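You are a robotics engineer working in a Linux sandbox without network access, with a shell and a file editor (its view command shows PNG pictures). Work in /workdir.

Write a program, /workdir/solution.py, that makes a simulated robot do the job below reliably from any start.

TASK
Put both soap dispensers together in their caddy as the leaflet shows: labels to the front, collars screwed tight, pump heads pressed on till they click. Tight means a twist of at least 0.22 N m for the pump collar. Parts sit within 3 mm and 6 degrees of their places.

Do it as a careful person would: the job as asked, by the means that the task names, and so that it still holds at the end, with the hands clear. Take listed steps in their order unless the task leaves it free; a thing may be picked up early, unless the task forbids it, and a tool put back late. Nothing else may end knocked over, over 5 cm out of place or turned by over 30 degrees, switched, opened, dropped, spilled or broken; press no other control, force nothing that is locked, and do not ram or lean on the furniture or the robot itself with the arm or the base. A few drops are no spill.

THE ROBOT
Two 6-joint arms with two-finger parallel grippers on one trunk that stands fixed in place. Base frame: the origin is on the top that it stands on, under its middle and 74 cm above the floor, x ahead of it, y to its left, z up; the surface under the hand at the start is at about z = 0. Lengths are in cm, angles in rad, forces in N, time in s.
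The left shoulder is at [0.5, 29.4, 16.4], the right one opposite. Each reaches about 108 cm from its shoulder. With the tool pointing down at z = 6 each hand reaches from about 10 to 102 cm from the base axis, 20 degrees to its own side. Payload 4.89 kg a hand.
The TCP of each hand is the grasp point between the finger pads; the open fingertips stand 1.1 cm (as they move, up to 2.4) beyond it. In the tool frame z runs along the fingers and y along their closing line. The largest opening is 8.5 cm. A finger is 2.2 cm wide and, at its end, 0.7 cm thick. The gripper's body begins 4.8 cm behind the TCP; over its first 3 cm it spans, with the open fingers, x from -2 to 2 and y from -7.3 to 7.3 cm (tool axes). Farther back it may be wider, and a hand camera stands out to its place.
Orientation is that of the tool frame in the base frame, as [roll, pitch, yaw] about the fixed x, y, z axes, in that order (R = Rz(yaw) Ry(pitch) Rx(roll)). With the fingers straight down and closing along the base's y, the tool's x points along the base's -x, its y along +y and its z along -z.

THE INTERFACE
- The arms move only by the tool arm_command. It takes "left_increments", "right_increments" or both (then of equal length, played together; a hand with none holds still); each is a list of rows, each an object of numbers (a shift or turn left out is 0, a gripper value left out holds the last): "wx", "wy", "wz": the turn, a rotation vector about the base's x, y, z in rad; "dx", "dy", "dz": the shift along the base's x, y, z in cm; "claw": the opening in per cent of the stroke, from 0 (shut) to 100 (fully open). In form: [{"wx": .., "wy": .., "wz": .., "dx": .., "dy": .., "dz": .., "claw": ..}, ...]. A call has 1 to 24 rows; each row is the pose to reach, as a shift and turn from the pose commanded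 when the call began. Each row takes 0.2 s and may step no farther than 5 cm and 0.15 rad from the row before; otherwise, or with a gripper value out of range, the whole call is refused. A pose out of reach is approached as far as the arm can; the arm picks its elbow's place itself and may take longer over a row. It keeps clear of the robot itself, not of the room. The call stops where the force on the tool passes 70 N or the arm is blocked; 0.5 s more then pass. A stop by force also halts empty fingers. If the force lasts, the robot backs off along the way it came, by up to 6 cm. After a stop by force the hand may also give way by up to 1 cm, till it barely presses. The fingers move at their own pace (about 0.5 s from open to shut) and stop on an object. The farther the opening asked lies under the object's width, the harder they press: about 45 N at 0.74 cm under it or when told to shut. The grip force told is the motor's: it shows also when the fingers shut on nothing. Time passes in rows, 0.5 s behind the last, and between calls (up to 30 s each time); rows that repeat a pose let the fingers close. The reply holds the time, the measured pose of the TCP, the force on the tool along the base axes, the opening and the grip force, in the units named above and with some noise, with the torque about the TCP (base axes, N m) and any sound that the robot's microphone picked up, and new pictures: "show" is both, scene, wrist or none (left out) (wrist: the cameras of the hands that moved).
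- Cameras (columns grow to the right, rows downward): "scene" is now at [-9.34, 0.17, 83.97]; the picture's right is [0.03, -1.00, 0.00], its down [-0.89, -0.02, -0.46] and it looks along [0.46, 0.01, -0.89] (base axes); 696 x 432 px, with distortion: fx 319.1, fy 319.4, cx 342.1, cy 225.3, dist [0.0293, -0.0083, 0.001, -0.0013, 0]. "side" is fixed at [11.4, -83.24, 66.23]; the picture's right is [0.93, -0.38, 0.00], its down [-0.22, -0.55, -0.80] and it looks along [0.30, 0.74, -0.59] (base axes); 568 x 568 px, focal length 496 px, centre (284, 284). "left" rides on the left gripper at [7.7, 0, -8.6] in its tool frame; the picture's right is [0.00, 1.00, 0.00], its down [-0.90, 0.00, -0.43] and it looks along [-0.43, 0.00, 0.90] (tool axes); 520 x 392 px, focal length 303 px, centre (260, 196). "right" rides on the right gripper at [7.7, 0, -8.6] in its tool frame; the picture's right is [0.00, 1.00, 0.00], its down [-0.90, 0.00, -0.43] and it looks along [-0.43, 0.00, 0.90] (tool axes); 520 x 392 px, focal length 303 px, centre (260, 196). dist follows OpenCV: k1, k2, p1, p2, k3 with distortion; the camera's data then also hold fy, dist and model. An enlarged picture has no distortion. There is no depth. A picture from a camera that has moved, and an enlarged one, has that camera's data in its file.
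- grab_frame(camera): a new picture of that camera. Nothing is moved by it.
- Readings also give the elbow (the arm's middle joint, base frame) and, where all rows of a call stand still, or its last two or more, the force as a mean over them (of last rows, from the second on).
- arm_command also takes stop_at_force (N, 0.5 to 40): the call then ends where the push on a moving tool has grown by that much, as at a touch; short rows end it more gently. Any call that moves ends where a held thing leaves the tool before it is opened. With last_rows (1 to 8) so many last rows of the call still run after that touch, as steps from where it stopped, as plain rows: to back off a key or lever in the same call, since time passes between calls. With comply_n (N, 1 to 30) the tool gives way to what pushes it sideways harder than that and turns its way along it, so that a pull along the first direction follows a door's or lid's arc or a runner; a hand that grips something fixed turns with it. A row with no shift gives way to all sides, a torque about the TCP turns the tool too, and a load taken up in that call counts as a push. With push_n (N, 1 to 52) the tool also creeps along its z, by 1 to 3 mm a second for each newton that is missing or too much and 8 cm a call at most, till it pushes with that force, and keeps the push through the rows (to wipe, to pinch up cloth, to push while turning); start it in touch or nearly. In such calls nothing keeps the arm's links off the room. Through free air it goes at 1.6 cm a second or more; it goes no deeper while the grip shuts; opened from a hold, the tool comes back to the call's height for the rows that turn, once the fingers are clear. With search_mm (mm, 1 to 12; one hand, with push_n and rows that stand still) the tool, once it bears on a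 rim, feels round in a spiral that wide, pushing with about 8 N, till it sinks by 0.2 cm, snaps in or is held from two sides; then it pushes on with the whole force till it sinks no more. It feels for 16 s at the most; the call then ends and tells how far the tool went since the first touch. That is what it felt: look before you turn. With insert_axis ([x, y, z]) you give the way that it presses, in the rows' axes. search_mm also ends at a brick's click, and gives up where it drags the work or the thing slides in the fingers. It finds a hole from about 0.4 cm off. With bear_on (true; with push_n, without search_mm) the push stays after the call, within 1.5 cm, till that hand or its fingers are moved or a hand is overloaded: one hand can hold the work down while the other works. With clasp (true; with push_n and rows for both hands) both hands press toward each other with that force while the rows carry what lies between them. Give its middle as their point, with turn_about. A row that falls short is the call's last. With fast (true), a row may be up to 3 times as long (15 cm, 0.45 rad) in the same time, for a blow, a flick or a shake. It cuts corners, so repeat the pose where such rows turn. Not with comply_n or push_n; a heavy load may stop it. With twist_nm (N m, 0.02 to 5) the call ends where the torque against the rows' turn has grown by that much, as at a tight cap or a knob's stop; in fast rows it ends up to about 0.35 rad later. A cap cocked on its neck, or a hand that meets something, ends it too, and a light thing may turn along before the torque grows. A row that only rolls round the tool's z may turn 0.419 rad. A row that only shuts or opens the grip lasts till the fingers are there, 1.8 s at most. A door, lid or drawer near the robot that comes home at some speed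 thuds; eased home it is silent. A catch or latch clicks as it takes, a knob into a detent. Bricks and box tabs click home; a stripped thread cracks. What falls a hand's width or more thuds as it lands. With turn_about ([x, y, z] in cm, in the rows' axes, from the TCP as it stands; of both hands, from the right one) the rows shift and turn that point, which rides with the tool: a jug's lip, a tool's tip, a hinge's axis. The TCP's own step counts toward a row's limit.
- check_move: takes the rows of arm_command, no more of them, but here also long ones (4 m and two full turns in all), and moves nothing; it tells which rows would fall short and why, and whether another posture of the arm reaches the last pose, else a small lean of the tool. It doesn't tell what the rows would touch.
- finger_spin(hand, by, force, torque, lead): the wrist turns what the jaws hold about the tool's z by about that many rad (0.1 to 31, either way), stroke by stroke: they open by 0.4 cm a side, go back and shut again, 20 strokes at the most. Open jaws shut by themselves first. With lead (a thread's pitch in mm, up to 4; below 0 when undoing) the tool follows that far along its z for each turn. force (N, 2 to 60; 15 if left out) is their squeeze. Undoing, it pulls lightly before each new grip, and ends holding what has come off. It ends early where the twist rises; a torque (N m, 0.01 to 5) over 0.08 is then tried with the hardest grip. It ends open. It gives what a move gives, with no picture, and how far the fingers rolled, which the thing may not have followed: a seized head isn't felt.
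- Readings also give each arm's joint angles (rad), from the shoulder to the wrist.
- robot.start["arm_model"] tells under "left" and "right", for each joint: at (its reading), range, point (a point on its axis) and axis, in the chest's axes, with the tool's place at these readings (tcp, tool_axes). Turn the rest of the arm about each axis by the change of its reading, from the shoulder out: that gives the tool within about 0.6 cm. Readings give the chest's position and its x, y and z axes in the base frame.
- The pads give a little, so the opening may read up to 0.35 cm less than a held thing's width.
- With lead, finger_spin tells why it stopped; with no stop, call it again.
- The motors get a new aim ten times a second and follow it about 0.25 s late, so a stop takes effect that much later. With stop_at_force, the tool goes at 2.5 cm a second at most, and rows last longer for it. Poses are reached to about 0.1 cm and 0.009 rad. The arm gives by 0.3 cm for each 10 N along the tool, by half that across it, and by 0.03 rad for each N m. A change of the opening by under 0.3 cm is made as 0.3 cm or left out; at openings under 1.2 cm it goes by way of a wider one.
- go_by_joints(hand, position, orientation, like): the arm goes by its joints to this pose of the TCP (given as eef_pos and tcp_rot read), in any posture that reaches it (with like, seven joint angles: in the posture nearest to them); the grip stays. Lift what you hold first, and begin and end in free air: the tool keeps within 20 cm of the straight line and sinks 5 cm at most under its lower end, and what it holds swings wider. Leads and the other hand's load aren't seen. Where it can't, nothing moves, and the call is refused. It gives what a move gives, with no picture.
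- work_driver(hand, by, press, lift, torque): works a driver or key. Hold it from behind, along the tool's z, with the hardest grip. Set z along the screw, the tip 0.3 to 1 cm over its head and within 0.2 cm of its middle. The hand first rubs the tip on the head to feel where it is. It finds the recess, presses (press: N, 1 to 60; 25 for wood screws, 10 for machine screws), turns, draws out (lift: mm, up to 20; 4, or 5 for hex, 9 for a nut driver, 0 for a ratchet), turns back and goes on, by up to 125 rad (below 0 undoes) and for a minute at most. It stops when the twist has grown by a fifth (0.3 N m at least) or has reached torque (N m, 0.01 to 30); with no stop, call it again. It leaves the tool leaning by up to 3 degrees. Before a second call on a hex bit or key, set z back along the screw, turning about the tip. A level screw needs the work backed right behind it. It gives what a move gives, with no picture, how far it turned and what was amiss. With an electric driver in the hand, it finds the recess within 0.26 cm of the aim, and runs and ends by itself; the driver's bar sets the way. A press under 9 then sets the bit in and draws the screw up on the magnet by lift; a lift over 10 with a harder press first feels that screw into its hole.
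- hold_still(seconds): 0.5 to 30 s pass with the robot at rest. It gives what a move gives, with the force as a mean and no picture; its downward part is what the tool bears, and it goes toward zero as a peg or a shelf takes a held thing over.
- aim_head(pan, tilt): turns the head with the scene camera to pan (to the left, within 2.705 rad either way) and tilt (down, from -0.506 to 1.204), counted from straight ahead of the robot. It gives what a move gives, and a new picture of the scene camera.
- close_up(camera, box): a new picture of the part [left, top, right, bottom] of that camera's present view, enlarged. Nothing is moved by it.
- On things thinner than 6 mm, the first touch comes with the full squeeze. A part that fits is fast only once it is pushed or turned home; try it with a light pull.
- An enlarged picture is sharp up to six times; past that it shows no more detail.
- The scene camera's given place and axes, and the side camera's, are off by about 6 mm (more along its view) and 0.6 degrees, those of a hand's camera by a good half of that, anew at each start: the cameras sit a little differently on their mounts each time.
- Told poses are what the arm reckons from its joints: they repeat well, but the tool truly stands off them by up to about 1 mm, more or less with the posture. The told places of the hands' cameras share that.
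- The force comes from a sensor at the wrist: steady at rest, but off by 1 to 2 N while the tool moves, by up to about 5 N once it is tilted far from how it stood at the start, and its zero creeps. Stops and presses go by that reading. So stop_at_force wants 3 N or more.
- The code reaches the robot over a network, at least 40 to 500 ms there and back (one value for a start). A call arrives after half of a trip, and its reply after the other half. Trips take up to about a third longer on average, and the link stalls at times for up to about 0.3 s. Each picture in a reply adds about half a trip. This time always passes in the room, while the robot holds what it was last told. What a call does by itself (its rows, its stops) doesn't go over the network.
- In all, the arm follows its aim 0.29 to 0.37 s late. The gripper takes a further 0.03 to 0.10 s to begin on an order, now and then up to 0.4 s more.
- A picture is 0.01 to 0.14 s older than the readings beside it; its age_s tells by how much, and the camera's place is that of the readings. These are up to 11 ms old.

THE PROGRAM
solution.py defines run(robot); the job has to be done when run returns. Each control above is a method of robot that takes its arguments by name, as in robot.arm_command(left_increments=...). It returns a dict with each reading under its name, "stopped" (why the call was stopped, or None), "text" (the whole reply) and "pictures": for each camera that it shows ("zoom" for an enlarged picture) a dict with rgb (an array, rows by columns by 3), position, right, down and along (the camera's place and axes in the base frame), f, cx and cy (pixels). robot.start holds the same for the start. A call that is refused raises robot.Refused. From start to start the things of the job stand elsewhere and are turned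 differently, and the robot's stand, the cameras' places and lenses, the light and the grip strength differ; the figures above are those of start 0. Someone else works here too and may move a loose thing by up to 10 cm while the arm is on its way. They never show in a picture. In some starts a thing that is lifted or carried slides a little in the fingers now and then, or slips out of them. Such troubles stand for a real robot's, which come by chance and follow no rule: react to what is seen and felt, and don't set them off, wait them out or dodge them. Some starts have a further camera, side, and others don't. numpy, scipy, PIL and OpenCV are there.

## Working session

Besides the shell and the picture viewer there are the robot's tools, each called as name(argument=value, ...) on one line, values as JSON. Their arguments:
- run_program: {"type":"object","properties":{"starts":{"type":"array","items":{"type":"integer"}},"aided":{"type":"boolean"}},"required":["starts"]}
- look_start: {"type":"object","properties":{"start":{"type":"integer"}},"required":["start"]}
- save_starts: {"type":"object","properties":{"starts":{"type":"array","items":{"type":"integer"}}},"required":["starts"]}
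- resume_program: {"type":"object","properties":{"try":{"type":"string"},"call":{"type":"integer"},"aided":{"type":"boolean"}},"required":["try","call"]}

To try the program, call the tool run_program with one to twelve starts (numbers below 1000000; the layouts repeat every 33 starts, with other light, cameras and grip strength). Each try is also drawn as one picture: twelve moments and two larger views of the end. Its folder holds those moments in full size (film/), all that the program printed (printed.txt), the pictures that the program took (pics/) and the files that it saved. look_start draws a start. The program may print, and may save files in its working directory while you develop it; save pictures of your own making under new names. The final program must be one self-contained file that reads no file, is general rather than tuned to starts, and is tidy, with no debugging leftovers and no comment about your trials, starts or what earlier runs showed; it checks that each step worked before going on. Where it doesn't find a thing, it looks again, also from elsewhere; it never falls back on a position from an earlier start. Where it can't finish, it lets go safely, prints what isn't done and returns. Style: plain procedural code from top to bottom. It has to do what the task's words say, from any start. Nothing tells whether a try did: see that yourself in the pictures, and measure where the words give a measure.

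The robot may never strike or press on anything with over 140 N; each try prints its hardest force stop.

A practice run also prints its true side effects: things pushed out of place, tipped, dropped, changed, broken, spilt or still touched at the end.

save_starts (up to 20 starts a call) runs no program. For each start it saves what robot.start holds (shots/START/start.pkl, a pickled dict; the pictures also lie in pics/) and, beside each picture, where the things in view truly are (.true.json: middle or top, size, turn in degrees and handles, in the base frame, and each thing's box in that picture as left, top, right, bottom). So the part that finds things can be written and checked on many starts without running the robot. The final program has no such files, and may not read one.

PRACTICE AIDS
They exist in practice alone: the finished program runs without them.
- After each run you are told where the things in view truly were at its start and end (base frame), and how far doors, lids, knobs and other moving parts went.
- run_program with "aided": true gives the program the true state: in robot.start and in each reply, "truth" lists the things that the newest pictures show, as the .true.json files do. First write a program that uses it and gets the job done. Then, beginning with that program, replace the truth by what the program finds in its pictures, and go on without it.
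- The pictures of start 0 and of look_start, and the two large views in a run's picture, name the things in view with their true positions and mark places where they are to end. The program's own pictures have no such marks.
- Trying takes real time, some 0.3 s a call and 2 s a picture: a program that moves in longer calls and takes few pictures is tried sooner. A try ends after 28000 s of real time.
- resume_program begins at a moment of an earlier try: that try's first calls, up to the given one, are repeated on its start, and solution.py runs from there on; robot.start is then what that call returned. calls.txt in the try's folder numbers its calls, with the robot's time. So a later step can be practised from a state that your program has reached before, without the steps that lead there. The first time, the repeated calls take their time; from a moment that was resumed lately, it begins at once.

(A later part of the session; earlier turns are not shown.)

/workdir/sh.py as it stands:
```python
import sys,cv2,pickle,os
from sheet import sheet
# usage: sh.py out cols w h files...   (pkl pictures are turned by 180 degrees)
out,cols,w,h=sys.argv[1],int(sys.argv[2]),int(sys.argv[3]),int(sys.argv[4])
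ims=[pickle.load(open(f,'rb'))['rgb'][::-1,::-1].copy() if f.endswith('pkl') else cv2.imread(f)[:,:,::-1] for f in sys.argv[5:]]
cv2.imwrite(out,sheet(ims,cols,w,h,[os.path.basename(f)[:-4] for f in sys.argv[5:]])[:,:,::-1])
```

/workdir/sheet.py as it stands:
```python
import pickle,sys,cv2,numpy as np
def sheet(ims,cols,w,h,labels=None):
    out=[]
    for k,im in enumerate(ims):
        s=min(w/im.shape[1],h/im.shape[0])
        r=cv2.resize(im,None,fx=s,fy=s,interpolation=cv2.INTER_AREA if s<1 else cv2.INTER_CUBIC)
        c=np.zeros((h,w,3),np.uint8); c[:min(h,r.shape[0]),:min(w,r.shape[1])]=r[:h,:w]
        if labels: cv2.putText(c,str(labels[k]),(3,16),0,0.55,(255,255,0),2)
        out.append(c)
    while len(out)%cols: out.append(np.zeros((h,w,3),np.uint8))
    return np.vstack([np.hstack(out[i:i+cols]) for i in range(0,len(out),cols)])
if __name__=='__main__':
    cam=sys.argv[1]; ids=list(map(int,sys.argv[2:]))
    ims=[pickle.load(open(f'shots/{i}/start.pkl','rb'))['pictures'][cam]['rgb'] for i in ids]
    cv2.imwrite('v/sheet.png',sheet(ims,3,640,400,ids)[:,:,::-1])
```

```bash
cd /workdir; for s in 333 340; do echo "=== $s"; grep -v "^[0-9]* [0-9]*s \|close_up\|grab_frame\|mount\|plan \|grip \[" runs/032_start$s/log.txt | awk '/DROPPED insert|DROP FAILED insert/{f=1} f' | grep -v "board\|caddy\|leaflet\|basket\|bottle\|napkin\|collar\|cpu" | cut -c1-150 | head -70; done
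```

```text
=== 333
DROPPED insert from 14.3 [ 42.32 -14.59  28.65]
     insert 0.46 at[42.55 -5.62  1.4 ] tilt0.0 yaw179 err[ 0.05 -0.02 -0.  ] truetilt0 dyaw0
     insert 0.42 at[ 42.35 -14.63   1.4 ] tilt0.0 yaw177 err[ 0.05 -0.03 -0.  ] truetilt0 dyaw-13
     head 0.42 at[ 35.43 -16.39   1.  ] tilt0.0 yaw169 err[ 0.03 -0.04 -0.  ] truetilt0 dyaw-1
     head 0.30 at[32.62 -5.1   1.  ] tilt0.0 yaw-170 err[-0.08 -0.04  0.2 ] truetilt18 dyaw0
     seal 0.45 at[22.76  7.58  0.  ] tilt0.0 yaw1 err[-0.04 -0.02  0.  ] truetilt0 dyaw-79
     seal 0.44 at[16.67 24.13  0.  ] tilt0.0 yaw-0 err[-0.13  0.13  0.  ] truetilt0 dyaw58
     sleeve 0.36 at[ 26.33 -25.56   0.  ] tilt0.0 yaw-0 err[ 0.03 -0.06  0.  ] truetilt0 dyaw-87
     sleeve 0.24 at[24.25 20.65  0.  ] tilt0.0 yaw1 err[-0.05  0.05 -0.1 ] truetilt90 dyaw70
    spare seal 0.13 at[ 26.41 -25.65   0.  ] tilt0.0 yaw0 err[  3.61 -33.25   0.  ] truetilt0 dyaw-80
TRUTH neck seal [16.8 24.   0.4] 0
TRUTH pump insert [42.5 -5.6  8.1] 0
TRUTH stem sleeve [24.3 20.6  0.7] 90
TRUTH neck seal [22.8  7.6  0.4] 0
TRUTH pump insert [ 42.3 -14.6   8.1] 0
TRUTH stem sleeve [ 26.3 -25.5   0.6] 0
TRUTH pump head [31.4 -5.3  1.9] 18
TRUTH pump head [ 34.1 -16.1   2.1] 0
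===== RECOVER sleeve [0]
    recognise sleeve 0.15 at[24.4  20.49  0.  ] tilt0.0 yaw2 err[ 0.1  -0.11 -0.1 ] truetilt90 dyaw71
## the sleeve is not where it was seen
     sleeve 0.36 at[ 26.39 -25.59  -0.  ] tilt0.0 yaw-0 err[ 0.09 -0.09 -0.  ] truetilt0 dyaw-87
     insert 0.42 at[ 42.33 -14.63   1.4 ] tilt0.0 yaw180 err[ 0.03 -0.03 -0.  ] truetilt0 dyaw-10
     insert 0.40 at[42.57 -5.64  1.4 ] tilt0.0 yaw180 err[ 0.07 -0.04 -0.  ] truetilt0 dyaw1
     head 0.41 at[ 35.39 -16.39   1.  ] tilt0.0 yaw169 err[-0.01 -0.04  0.  ] truetilt0 dyaw-1
     head 0.28 at[33.03 -5.04  1.23] tilt16.6 yaw-169 err[ 0.08 -0.04  0.01] truetilt18 dyaw1
     seal 0.46 at[22.74  7.56  0.  ] tilt0.0 yaw1 err[-0.06 -0.04  0.  ] truetilt0 dyaw-79
     seal 0.43 at[16.65 24.12  0.  ] tilt0.0 yaw0 err[-0.15  0.12  0.  ] truetilt0 dyaw58
     sleeve 0.26 at[24.15 20.67  0.  ] tilt0.0 yaw0 err[-0.15  0.07 -0.1 ] truetilt90 dyaw69
    spare head 0.16 at[ 47.83 -29.48   1.42] tilt93.8 yaw-23 err[ 15.33 -12.86  -1.01] truetilt0 dyaw167
    recognise sleeve 0.17 at[24.31 20.56  0.  ] tilt0.0 yaw0 err[ 0.01 -0.04 -0.1 ] truetilt90 dyaw69
## the sleeve is not where it was seen
     sleeve 0.36 at[ 26.29 -25.55   0.  ] tilt0.0 yaw-0 err[-0.01 -0.05  0.  ] truetilt0 dyaw-87
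     insert 0.43 at[42.52 -5.6   1.4 ] tilt0.0 yaw177 err[ 0.02  0.   -0.  ] truetilt0 dyaw-2
     insert 0.40 at[ 42.32 -14.6    1.4 ] tilt0.0 yaw179 err[ 0.03 -0.   -0.  ] truetilt0 dyaw-11
     head 0.41 at[ 35.39 -16.36   1.  ] tilt0.0 yaw169 err[-0.01 -0.01  0.  ] truetilt0 dyaw-1
     head 0.28 at[32.65 -5.08  1.  ] tilt0.0 yaw-170 err[-0.05 -0.01  0.2 ] truetilt18 dyaw0
     seal 0.45 at[22.76  7.58  0.  ] tilt0.0 yaw-0 err[-0.04 -0.02  0.  ] truetilt0 dyaw-80
     seal 0.44 at[16.72 24.12  0.  ] tilt0.0 yaw0 err[-0.08  0.12  0.  ] truetilt0 dyaw58
     sleeve 0.23 at[24.28 20.65  0.  ] tilt0.0 yaw1 err[-0.02  0.05 -0.1 ] truetilt90 dyaw70
    spare head 0.14 at[ 55.74 -56.67   0.86] tilt72.1 yaw84 err[ 22.81 -39.31  -1.2 ] truetilt0 dyaw-86
    spare sleeve 0.14 at[41.48  0.83  0.76] tilt88.0 yaw94 err[ 17.18 -19.17   0.08] truetilt90 dyaw163
    recognise sleeve 0.18 at[24.42 20.54  0.  ] tilt0.0 yaw-0 err[ 0.12 -0.06 -0.1 ] truetilt90 dyaw69
## the sleeve is not where it was seen
=== 340
DROPPED insert from 14.7 [ 38.53 -25.5   29.03]
     insert 0.49 at[ 38.49 -34.57   1.4 ] tilt0.0 yaw-180 err[-0.01 -0.07 -0.  ] truetilt0 dyaw0
     head 0.21 at[ 29.93 -33.53   1.85] tilt71.5 yaw-180 err[-0.04  0.03  0.04] truetilt70 dyaw-30
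     head 0.20 at[29.08 22.47  3.2 ] tilt180.0 yaw-69 err[ 2.75 54.53  0.2 ] truetilt69 dyaw135
     seal 0.68 at[25.29 38.55  0.  ] tilt0.0 yaw0 err[-0.01  0.05  0.  ] truetilt0 dyaw-172
     seal 0.19 at[ 15.51 -13.23   0.  ] tilt0.0 yaw0 err[-13.59 -35.63  -1.  ] truetilt0 dyaw159
     sleeve 0.46 at[ 39.16 -15.37  -0.  ] tilt0.0 yaw1 err[ 0.06 -0.07 -0.  ] truetilt0 dyaw86
     sleeve 0.27 at[ 43.23 -25.66   0.88] tilt96.4 yaw4 err[  3.54 -10.36   0.21] truetilt0 dyaw89
    spare head 0.14 at[25.45 38.13 -0.  ] tilt0.0 yaw126 err[-2.12 72.5  -0.8 ] truetilt69 dyaw-30
    spare seal 0.17 at[ 39.23 -15.31   0.  ] tilt0.0 yaw-0 err[ 10.13 -37.71  -1.  ] truetilt0 dyaw159
    spare seal 0.14 at[ 28.   -33.18   1.  ] tilt0.0 yaw0 err[ -1.1  -55.58  -0.  ] truetilt0 dyaw159
    spare sleeve 0.26 at[ 42.04 -22.38   0.75] tilt87.7 yaw4 err[ 3.54 -7.08  0.17] truetilt0 dyaw89
    spare sleeve 0.26 at[ 42.04 -22.36   0.75] tilt87.7 yaw2 err[ 3.54 -7.06  0.17] truetilt0 dyaw87
TRUTH neck seal [29.1 22.4  1.4] 0
TRUTH pump insert [ 40.3 -26.3   1.7] 80
TRUTH stem sleeve [ 39.1 -15.3   0.6] 0
TRUTH neck seal [25.3 38.5  0.4] 0
TRUTH pump insert [ 38.5 -34.5   8.1] 0
TRUTH stem sleeve [ 15.8 -13.2   0.6] 0
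TRUTH pump head [ 26.8 -33.3   1.9] 69
TRUTH pump head [ 28.6 -34.6   1.9] 70
===== RECOVER sleeve [96]
    recognise sleeve 0.17 at[ 43.2  -25.54   1.04] tilt105.9 yaw7 err[  3.53 -10.23   0.27] truetilt0 dyaw92
## the sleeve is not where it was seen
     sleeve 0.46 at[ 39.18 -15.35  -0.  ] tilt0.0 yaw1 err[ 0.08 -0.05 -0.  ] truetilt0 dyaw86
     insert 0.39 at[ 38.5  -34.58   1.4 ] tilt0.0 yaw180 err[-0.   -0.08 -0.  ] truetilt0 dyaw-0
     head 0.19 at[ 29.95 -33.56   1.84] tilt71.0 yaw-180 err[-0.01 -0.    0.05] truetilt70 dyaw-30
     head 0.17 at[29.07 22.45  3.2 ] tilt180.0 yaw-96 err[ 2.14 54.44  0.2 ] truetilt69 dyaw108
     seal 0.65 at[25.28 38.54  0.  ] tilt0.0 yaw0 err[-0.02  0.04  0.  ] truetilt0 dyaw-172
     seal 0.18 at[ 15.53 -13.15   0.  ] tilt0.0 yaw-0 err[-13.57 -35.55  -1.  ] truetilt0 dyaw159
     sleeve 0.26 at[ 43.26 -23.44   0.82] tilt93.5 yaw5 err[ 3.57 -8.13  0.18] truetilt0 dyaw90
    spare sleeve 0.25 at[ 42.06 -24.88   0.75] tilt88.2 yaw1 err[ 3.56 -9.59  0.17] truetilt0 dyaw86
    spare sleeve 0.23 at[ 42.1  -22.15   0.75] tilt86.2 yaw1 err[ 3.6  -6.86  0.19] truetilt0 dyaw86
    recognise sleeve 0.10 at[ 43.38 -23.41   1.03] tilt104.8 yaw24 err[ 3.7  -8.09  0.28] truetilt0 dyaw109
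## the sleeve is not where it was seen
     sleeve 0.46 at[ 39.17 -15.37  -0.  ] tilt0.0 yaw1 err[ 0.07 -0.07 -0.  ] truetilt0 dyaw86
     insert 0.43 at[ 38.49 -34.63   1.4 ] tilt0.0 yaw179 err[-0.01 -0.13 -0.  ] truetilt0 dyaw-1
     head 0.24 at[29.07 22.48  3.2 ] tilt180.0 yaw-83 err[ 2.43 54.47  0.2 ] truetilt69 dyaw121
     head 0.21 at[ 28.1  -33.34   3.2 ] tilt180.0 yaw176 err[-0.02  0.06  0.2 ] truetilt69 dyaw20
     seal 0.63 at[25.26 38.54 -0.  ] tilt0.0 yaw0 err[-0.04  0.04 -0.  ] truetilt0 dyaw-172
     seal 0.18 at[ 15.52 -13.25   0.  ] tilt0.0 yaw-0 err[-13.58 -35.65  -1.  ] truetilt0 dyaw159
     sleeve 0.26 at[ 43.24 -25.82   0.76] tilt89.8 yaw-177 err[  3.54 -10.51   0.16] truetilt0 dyaw-92
    spare head 0.15 at[35.31 -3.43  4.67] tilt80.0 yaw-72 err[ 7.9  28.26  2.83] truetilt69 dyaw132
    spare head 0.15 at[35.75 -5.74  4.64] tilt79.1 yaw-73 err[ 8.32 25.96  2.77] truetilt69 dyaw131
    spare seal 0.14 at[ 29.88 -34.54   1.9 ] tilt59.0 yaw150 err[  0.49 -56.76   0.7 ] truetilt0 dyaw-51
    spare sleeve 0.23 at[ 43.28 -23.58   0.75] tilt89.8 yaw157 err[ 3.58 -8.28  0.16] truetilt0 dyaw-118
    spare sleeve 0.19 at[ 30.47 -34.31   1.  ] tilt0.0 yaw-0 err[ -8.63 -19.01   1.  ] truetilt0 dyaw85
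    recognise sleeve 0.10 at[ 43.12 -25.93   0.85] tilt95.7 yaw-3 err[  3.42 -10.65   0.19] truetilt0 dyaw82
## the sleeve is not where it was seen
===== RECOVER seal [0]
     sleeve 0.46 at[ 39.16 -15.36  -0.  ] tilt0.0 yaw1 err[ 0.06 -0.06 -0.  ] truetilt0 dyaw86
     seal 0.63 at[25.32 38.57 -0.  ] tilt0.0 yaw-0 err[ 0.02  0.07 -0.  ] truetilt0 dyaw-172
     insert 0.40 at[ 38.45 -34.58   1.4 ] tilt0.0 yaw179 err[-0.04 -0.08 -0.  ] truetilt0 dyaw-1
     head 0.21 at[ 28.35 -34.27   1.88] tilt72.4 yaw-174 err[ 0.09 -0.06  0.01] truetilt69 dyaw30
     head 0.20 at[29.08 22.48  3.2 ] tilt180.0 yaw-71 err[ 2.72 54.53  0.2 ] truetilt69 dyaw133
     seal 0.17 at[ 15.54 -13.15   0.  ] tilt0.0 yaw-0 err[-13.56 -35.55  -1.  ] truetilt0 dyaw159
     sleeve 0.28 at[ 42.04 -25.99   0.74] tilt83.4 yaw0 err[  3.53 -10.7    0.21] truetilt0 dyaw85
    spare seal 0.14 at[ 29.02 -33.21   1.49] tilt27.6 yaw-178 err[ -0.26 -55.66   0.44] truetilt0 dyaw-19
    spare seal 0.13 at[ 27.26 -33.76   2.46] tilt144.8 yaw90 err[ -1.87 -56.39   0.73] truetilt0 dyaw-111
    spare sleeve 0.24 at[ 42.1  -22.82   0.74] tilt80.5 yaw-1 err[ 3.59 -7.53  0.23] truetilt0 dyaw84
    spare sleeve 0.17 at[ 26.95 -34.43   1.  ] tilt0.0 yaw-1 err[-12.15 -19.13   1.  ] truetilt0 dyaw84
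    recognise seal 0.08 at[ 15.94 -12.94  -0.  ] tilt0.0 yaw0 err[-13.16 -35.34  -1.  ] truetilt0 dyaw159
## the seal is not where it was seen
236 R CHECK travel<reach_one<inspect<grasp 11 right hand would fall short: row 11 (row 11: the arm would meet the robot's body; short by 0.4 cm and 0.
    recognise seal 0.05 at[ 29.01 -33.37   1.51] tilt28.8 yaw-175 err[ -0.28 -55.73   0.46] truetilt0 dyaw-16
## the seal is not where it was seen
    recognise seal 0.07 at[ 27.   -33.63   1.8 ] tilt180.0 yaw90 err[ -2.1  -56.03  -0.  ] truetilt0 dyaw-111
## the seal is not where it was seen
===== RECOVER head [72, 180]
    recognise head 0.29 at[ 28.38 -34.27   1.82] tilt69.1 yaw-175 err[ 0.11 -0.07 -0.02] truetilt69 dyaw29
```

```bash
cd /workdir; ls runs/032_start333/d | grep rec_sl; ls runs/032_start340/d | grep "survey" | head -20;  python sh.py v/a.png 3 520 392 $(ls runs/032_start333/d/*rec_sl* | tail -3) $(ls runs/032_start340/d/*survey* | sed -n '8,9p;11p')
```

```text
0082_rec_sleev.jpg
0149_rec_sleev.jpg
0177_rec_sleev.jpg
0205_rec_sleev.jpg
0053_survey0.jpg
0053_survey1.jpg
0053_survey2.jpg
0053_survey3.jpg
0053_survey4.jpg
0143_survey0.jpg
0143_survey1.jpg
0143_survey2.jpg
0143_survey3.jpg
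0143_survey4.jpg
0143_survey5.jpg
0172_survey0.jpg
0172_survey1.jpg
0172_survey2.jpg
0172_survey3.jpg
0172_survey4.jpg
0172_survey5.jpg
0198_survey0.jpg
0198_survey1.jpg
0198_survey2.jpg
```

View /workdir/v/a.png

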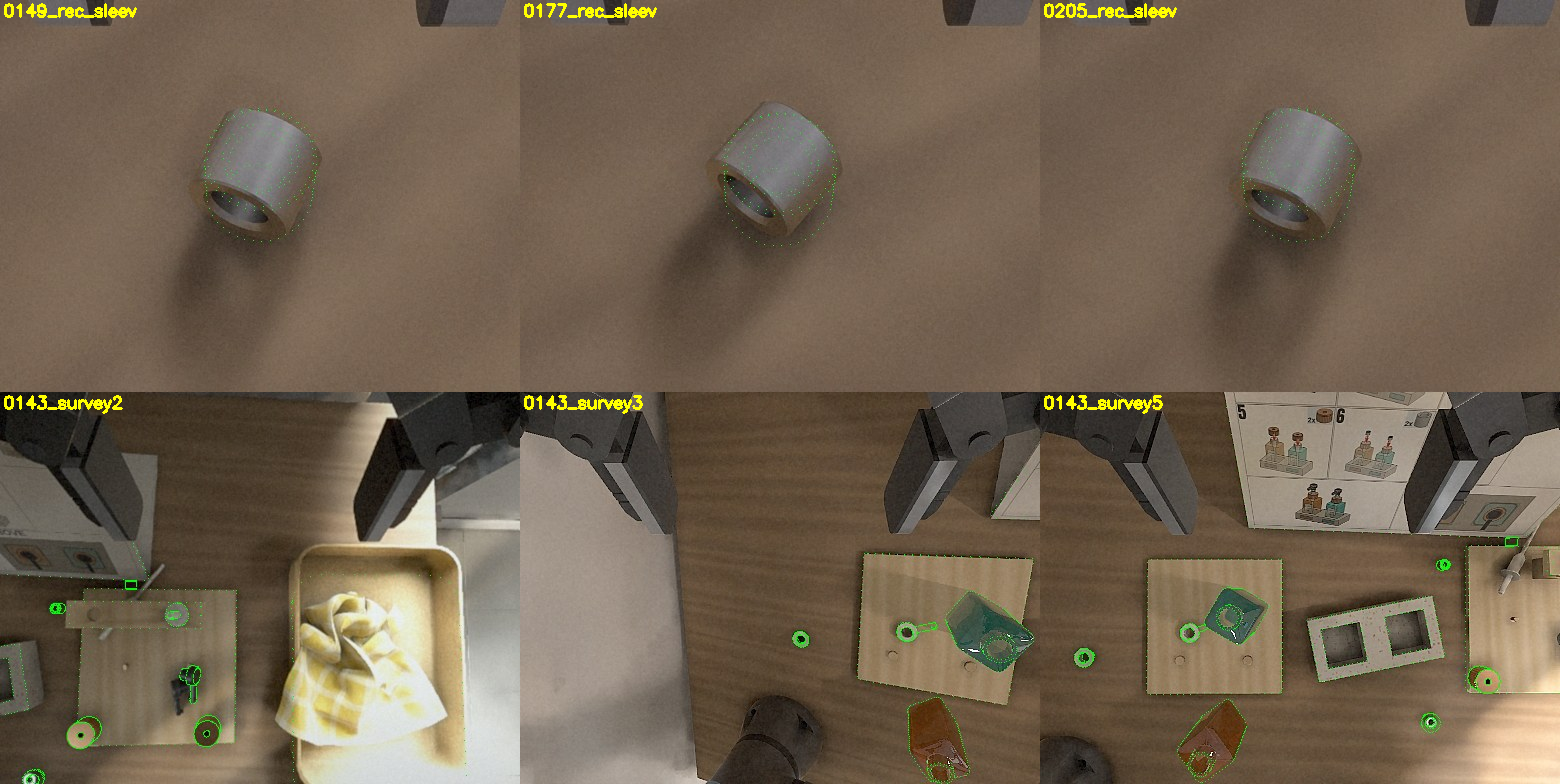

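```bash
cd /workdir; for s in 343 349; do echo "=== $s"; grep -v "close_up\|grab_frame\|mount\|overview" runs/032_start$s/log.txt | awk '/RECOVER insert/{f=1} f' | grep -v "board\|caddy\|leaflet\|basket\|bottle\|napkin\|collar\|cpu" | cut -c1-190 | head -40; done;  grep  "head\|##" runs/032_start343/log.txt | cut -c1-150 | tail -32;
```

```text
=== 343
===== RECOVER insert [88]
     seal 0.58 at[27.98 38.54  1.  ] tilt0.0 yaw0 err[0.08 0.04 0.  ] truetilt0 dyaw66
     seal 0.57 at[36.59 34.03  1.  ] tilt0.0 yaw0 err[0.09 0.03 0.  ] truetilt0 dyaw141
     sleeve 0.47 at[24.06 25.23  0.  ] tilt0.0 yaw-0 err[0.06 0.03 0.  ] truetilt0 dyaw173
     sleeve 0.33 at[ 34.41 -23.21  -0.  ] tilt0.0 yaw-1 err[ 0.01 -0.01 -0.  ] truetilt0 dyaw-156
     insert 0.51 at[41.99 -5.44  1.4 ] tilt0.0 yaw-177 err[-0.01 -0.04 -0.  ] truetilt0 dyaw-2
     insert 0.41 at[42.03 -5.44  1.4 ] tilt0.0 yaw-177 err[ 0.03 -0.04 -0.  ] truetilt0 dyaw-2
     head 0.22 at[19.61  8.94  1.31] tilt91.1 yaw95 err[-0.    0.04  0.1 ] truetilt90 dyaw-89
     head 0.19 at[ 71.33 -53.61   1.28] tilt89.1 yaw-17 err[ 56.63 -59.24   0.09] truetilt69 dyaw-178
    spare head 0.19 at[17.46  3.92  1.09] tilt81.1 yaw132 err[ 0.16 -0.02  0.12] truetilt69 dyaw-29
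330 631s L travel<hover_over<grasp<fetch n15  p[41.99 -5.49 20.43] tilt0 yaw-57 gap2.16 g0 F[-0.1  0.2 -0.3]  
    plan 4 left cost0.6 gap2.2 directTrue nearFalse p[42.04 -5.43 14.41] z[-0. -0. -1.] y[ 0.83  0.55 -0.  ]
    recognise insert 0.38 at[42.04 -5.4   1.4 ] tilt0.0 yaw-179 err[ 0.04 -0.    0.  ] truetilt0 dyaw-4
333 633s L travel<hover_over<grasp<fetch n2  p[42.06 -5.38 20.34] tilt0 yaw-59 gap2.16 g0 F[0.5 0.1 0.1]  
    plan 4 left cost-0.3 gap2.2 directTrue nearTrue p[42.04 -5.4  14.41] z[-0.  0. -1.] y[ 0.86  0.51 -0.  ]
334 637s L feel<grasp<fetch<one n14 {'stop_at_force': 8} p[42.08 -5.38 14.45] tilt0 yaw-59 gap2.16 g0 F[ 0.  -0.3  0.2]  
335 638s L set_gap<take_hold<grasp<fetch n1  p[42.07 -5.38 14.46] tilt0 yaw-59 gap0.76 g25 F[-0.3  0.1  0.4]  
336 640s L glide<rise<lift<fetch n6  p[42.05 -5.33 27.47] tilt0 yaw-59 gap0.76 g25 F[-0.1 -0.3 -0.1]  
337 641s L glide<lift<fetch<one n2  p[42.04 -5.37 31.44] tilt0 yaw-59 gap0.76 g24 F[ 0.3 -0.2 -0.8]  
338 642s L glide<rise<one<drop n2  p[42.02 -5.37 34.42] tilt0 yaw-59 gap0.76 g25 F[ 0.2  0.2 -0.2]  
    grip [ 0.01  0.09 13.05] axis [-0. -0. -1.] insert 0.39 at[42.08 -5.39 21.37] tilt0.0 yaw-179 err[ 0.08  0.01 -0.03] truetilt0 dyaw-4
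GOT insert 0.39 at[42.08 -5.39 21.37] tilt0.0 yaw-179 err[ 0.08  0.01 -0.03] truetilt0 dyaw-4
    grip [ 0.18  0.1  12.68] axis [-0.01 -0.   -1.  ] insert 0.37 at[42.01 -5.25 21.74] tilt0.6 yaw-179 err[0.04 0.1  0.34] truetilt0 dyaw-4
## no clear way was found
    grip [ 0.18  0.1  12.69] axis [-0.01 -0.   -1.  ] insert 0.37 at[42.01 -5.25 21.73] tilt0.6 yaw-179 err[0.04 0.1  0.33] truetilt0 dyaw-4
## no clear way was found
    grip [ 0.17  0.1  12.69] axis [-0.01 -0.   -1.  ] insert 0.38 at[42.01 -5.25 21.73] tilt0.5 yaw-179 err[0.04 0.09 0.33] truetilt0 dyaw-4
## no clear way was found
=== 349
===== RECOVER insert [85]
308 626s R travel<reach_one<inspect<grasp n13  p[ 38.76 -22.69  21.7 ] tilt43 yaw106 gap8.53 g0 F[-1.9  0.6  0.6]  
311 631s R travel<reach_one<inspect<grasp n17  p[ 26.83 -17.44  19.92] tilt36 yaw-4 gap8.53 g0 F[-2.1  1.   1.1]  
    recognise insert 0.36 at[ 34.33 -36.28   1.34] tilt84.7 yaw60 err[-0.07  0.06  0.05] truetilt84 dyaw118
314 648s R travel<hover_over<grasp<fetch n14  p[ 25.76 -21.97   8.4 ] tilt40 yaw-60 gap2.12 g0 F[-2.4  0.5  1.7]  
    plan 3 right cost5.1 gap2.2 directTrue nearFalse p[ 27.78 -25.24   3.74] z[ 0.33 -0.55 -0.77] y[ 0.86  0.51 -0.  ]
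    recognise insert 0.33 at[ 34.34 -36.29   1.34] tilt84.7 yaw146 err[-0.07  0.05  0.06] truetilt84 dyaw-156
317 661s R travel<hover_over<grasp<fetch n2  p[ 25.87 -21.98   8.37] tilt40 yaw-59 gap2.12 g0 F[-2.7  0.5  1.4]  
    plan 3 right cost4.7 gap2.2 directTrue nearTrue p[ 27.78 -25.25   3.75] z[ 0.33 -0.55 -0.77] y[ 0.86  0.51 -0.  ]
318 665s R feel<grasp<fetch<one n14 {'stop_at_force': 8} p[ 27.8  -25.2    3.71] tilt39 yaw-59 gap2.12 g0 F[-2.8  1.   1.9]  
319 666s R set_gap<take_hold<grasp<fetch n1  p[ 27.79 -25.19   3.71] tilt40 yaw-59 gap0.76 g41 F[-3.   1.4  2.1]  
320 667s R glide<rise<lift<fetch n1  p[ 27.78 -25.22   4.7 ] tilt40 yaw-59 gap0.76 g41 F[-2.5  0.3  1.4]  
321 668s R glide<lift<fetch<one n2  p[ 26.45 -23.01   7.81] tilt40 yaw-59 gap0.76 g41 F[-1.9  0.3  0.9]  
322 670s R glide<rise<one<drop n2  p[ 26.43 -22.99  10.77] tilt40 yaw-59 gap0.76 g40 F[-2.4  0.2  1. ]  
    grip [-8.41 -0.12  8.52] axis [ 0.71  0.01 -0.71] insert 0.09 at[ 32.47 -33.26   9.56] tilt84.7 yaw147 err[-0.63  0.88  1.18] truetilt84 dyaw-155
GOT insert 0.09 at[ 32.47 -33.26   9.56] tilt84.7 yaw147 err[-0.63  0.88  1.18] truetilt84 dyaw-155
    grip [-8.41 -0.12  8.53] axis [ 0.71  0.01 -0.71] insert 0.08 at[ 32.46 -33.26   9.56] tilt84.7 yaw147 err[-0.64  0.88  1.18] truetilt84 dyaw-155
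## no clear way was found
    grip [-8.42 -0.1   8.52] axis [ 0.71  0.01 -0.71] insert 0.11 at[ 32.49 -33.26   9.57] tilt84.7 yaw147 err[-0.61  0.88  1.19] truetilt84 dyaw-155
## no clear way was found
    grip [-7.01 -0.08  9.49] axis [ 0.67  0.01 -0.75] insert 0.15 at[ 32.26 -32.84   7.92] tilt81.4 yaw138 err[-0.81  1.26 -0.07] truetilt84 dyaw-164
## no clear way was found
TRUTH pump head [ 32.9 -11.1   2.1] 180
===== RECOVER head [180, 180]
    recognise head 0.30 at[ 34.33 -11.37   3.2 ] tilt180.0 yaw166 err[ 0.15  0.06 -0.  ] truetilt180 dyaw180
    recognise head 0.35 at[ 34.2  -11.54   3.2 ] tilt180.0 yaw167 err[ 0.01 -0.14 -0.  ] truetilt180 dyaw-179
    grip [-0.28 -0.02  0.78] axis [0.71 0.   0.71] head 0.35 at[ 31.37 -12.21   6.93] tilt179.9 yaw167 err[-0.02 -0.12 -0.08] truetilt178 dyaw-178
    recognise head 0.35 at[35.21 -0.65  3.2 ] tilt180.0 yaw-153 err[ 0.12 -0.04  0.  ] truetilt180 dyaw-179
    recognise head 0.28 at[33.54 -0.91  3.2 ] tilt180.0 yaw-145 err[ 0.15 -0.17 -0.  ] truetilt180 dyaw-174
    grip [-0.35  0.01  0.81] axis [ 0.7  -0.01  0.71] head 0.35 at[32.17 -3.26  7.04] tilt179.5 yaw-145 err[ 0.1  -0.12  0.03] truetilt179 dyaw-173
    recognise head 0.08 at[19.73 -1.52  0.  ] tilt0.0 yaw67 err[-0.35 -0.7   0.1 ] truetilt90 dyaw-84
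## the head is not where it was seen
     head 0.27 at[21.07 -1.33  1.38] tilt89.2 yaw59 err[ 0.18 -0.06  0.06] truetilt90 dyaw-92
     head 0.21 at[19.64  8.86  1.48] tilt96.0 yaw91 err[0.12 0.01 0.14] truetilt90 dyaw-93
    spare head 0.16 at[44.18 -4.6   2.09] tilt80.8 yaw-88 err[24.72 -6.28  1.14] truetilt90 dyaw121
    recognise head 0.33 at[21.12 -1.22  1.31] tilt91.2 yaw61 err[0.18 0.04 0.02] truetilt90 dyaw-90
    recognise head 0.31 at[21.11 -1.21  1.29] tilt90.5 yaw63 err[ 0.12  0.04 -0.  ] truetilt90 dyaw-88
    grip [ 1.45 -0.01  1.96] axis [-1.   -0.01  0.  ] head 0.32 at[20.47 -2.16  6.11] tilt90.2 yaw62 err[0.   0.09 0.02] truetilt90 dyaw-92
    recognise head 0.10 at[14.8   2.87  1.7 ] tilt102.4 yaw47 err[ 0.12 -0.18  0.06] truetilt180 dyaw-162
## the head is not where it was seen
     head 0.35 at[15.22  2.61  2.2 ] tilt180.0 yaw29 err[0.07 0.05 0.  ] truetilt180 dyaw180
     head 0.23 at[19.64  8.93  1.44] tilt94.8 yaw93 err[0.08 0.04 0.06] truetilt90 dyaw-91
    spare head 0.16 at[ 69.24 -53.99   2.2 ] tilt180.0 yaw172 err[ 51.63 -57.02   0.  ] truetilt180 dyaw-37
    recognise head 0.40 at[15.21  2.68  2.2 ] tilt180.0 yaw29 err[ 0.07  0.11 -0.  ] truetilt180 dyaw180
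    recognise head 0.43 at[15.21  2.7   2.2 ] tilt180.0 yaw29 err[ 0.07  0.14 -0.  ] truetilt180 dyaw180
    grip [0.55 0.16 1.09] axis [-0.86 -0.02  0.5 ] head 0.52 at[17.07  5.55  5.28] tilt178.6 yaw28 err[-0.04  0.15 -0.01] truetilt178 dyaw179
    recognise head 0.00 at[18.68  1.14  1.4 ] tilt73.4 yaw104 err[ 2.27 -3.31  1.99] truetilt69 dyaw-57
## the head is not where it was seen
     head 0.22 at[19.61  8.94  1.31] tilt91.1 yaw95 err[-0.    0.04  0.1 ] truetilt90 dyaw-89
     head 0.19 at[ 71.33 -53.61   1.28] tilt89.1 yaw-17 err[ 56.63 -59.24   0.09] truetilt69 dyaw-178
    spare head 0.19 at[17.46  3.92  1.09] tilt81.1 yaw132 err[ 0.16 -0.02  0.12] truetilt69 dyaw-29
## no clear way was found
## no clear way was found
## no clear way was found
```

```bash
cd /workdir && ls && wc -l src/*.py && cat mk.sh && ls runs | tail -30
```

```text
__pycache__
base.py
cv1.py
dev.py
e1.py
e2.py
e3.py
e4.py
e5.py
e6.py
e7.py
e8.py
e9.py
ed.py
ev.sh
gv.py
kall.sh
kin.py
kst.py
kwhy.py
mk.sh
o1.txt
o2.txt
pics
probe_fit.py
probe_load.py
probe_tail.py
runs
sb.sh
sh.py
sheet.py
shots
solution.py
src
src_old
start0
sv.py
t_blob.py
t_bot.py
t_botsv.py
t_cal.py
t_dim.py
t_dimb.py
t_fin.py
t_fix.py
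t_grip.py
t_head.py
t_ins.py
t_ins2.py
t_lab.py
t_miss.py
t_plan.py
t_rel.py
t_res.py
t_ring.py
t_slide.py
t_small.py
t_sp.py
t_stat.py
t_sv.py
t_top.py
t_x.py
t_yoff.py
tab.py
tab2.py
v
   285 src/a_geometry.py
   228 src/b_vision.py
   200 src/c_find.py
   244 src/d_arms.py
   141 src/e_moves.py
   118 src/f_survey.py
   250 src/g_handle.py
   272 src/h_steps.py
   181 src/z_dev.py
  1919 total
#!/bin/bash
# [UNTIL=step] mk.sh [final | resume-pickle]
cd /workdir
if [ "$1" = final ]; then cat src/[a-y]_*.py > solution.py
else cat src/[a-z]_*.py > solution.py; [ -n "$1" ] && sed -i "s#^RESUME = None#RESUME = '/workdir/$1'#" solution.py
  [ -n "$SCENE" ] && sed -i "s#^SCENE = None#SCENE = '$SCENE'#" solution.py
  [ -n "$UNTIL" ] && sed -i "s#^UNTIL = None#UNTIL = '$UNTIL'#" solution.py; fi
python -m py_compile solution.py && wc -l solution.py
028_start306
028_start308
028_start311
028_start314
028_start321
028_start322
028_start323
028_start326
028_start327
028_start328
029_start326
030_start330
030_start331
030_start335
030_start338
030_start339
030_start342
030_start346
030_start347
030_start354
030_start356
030_start358
030_start362
031_start356
032_start333
032_start337
032_start340
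032_start343
032_start345
032_start349
```

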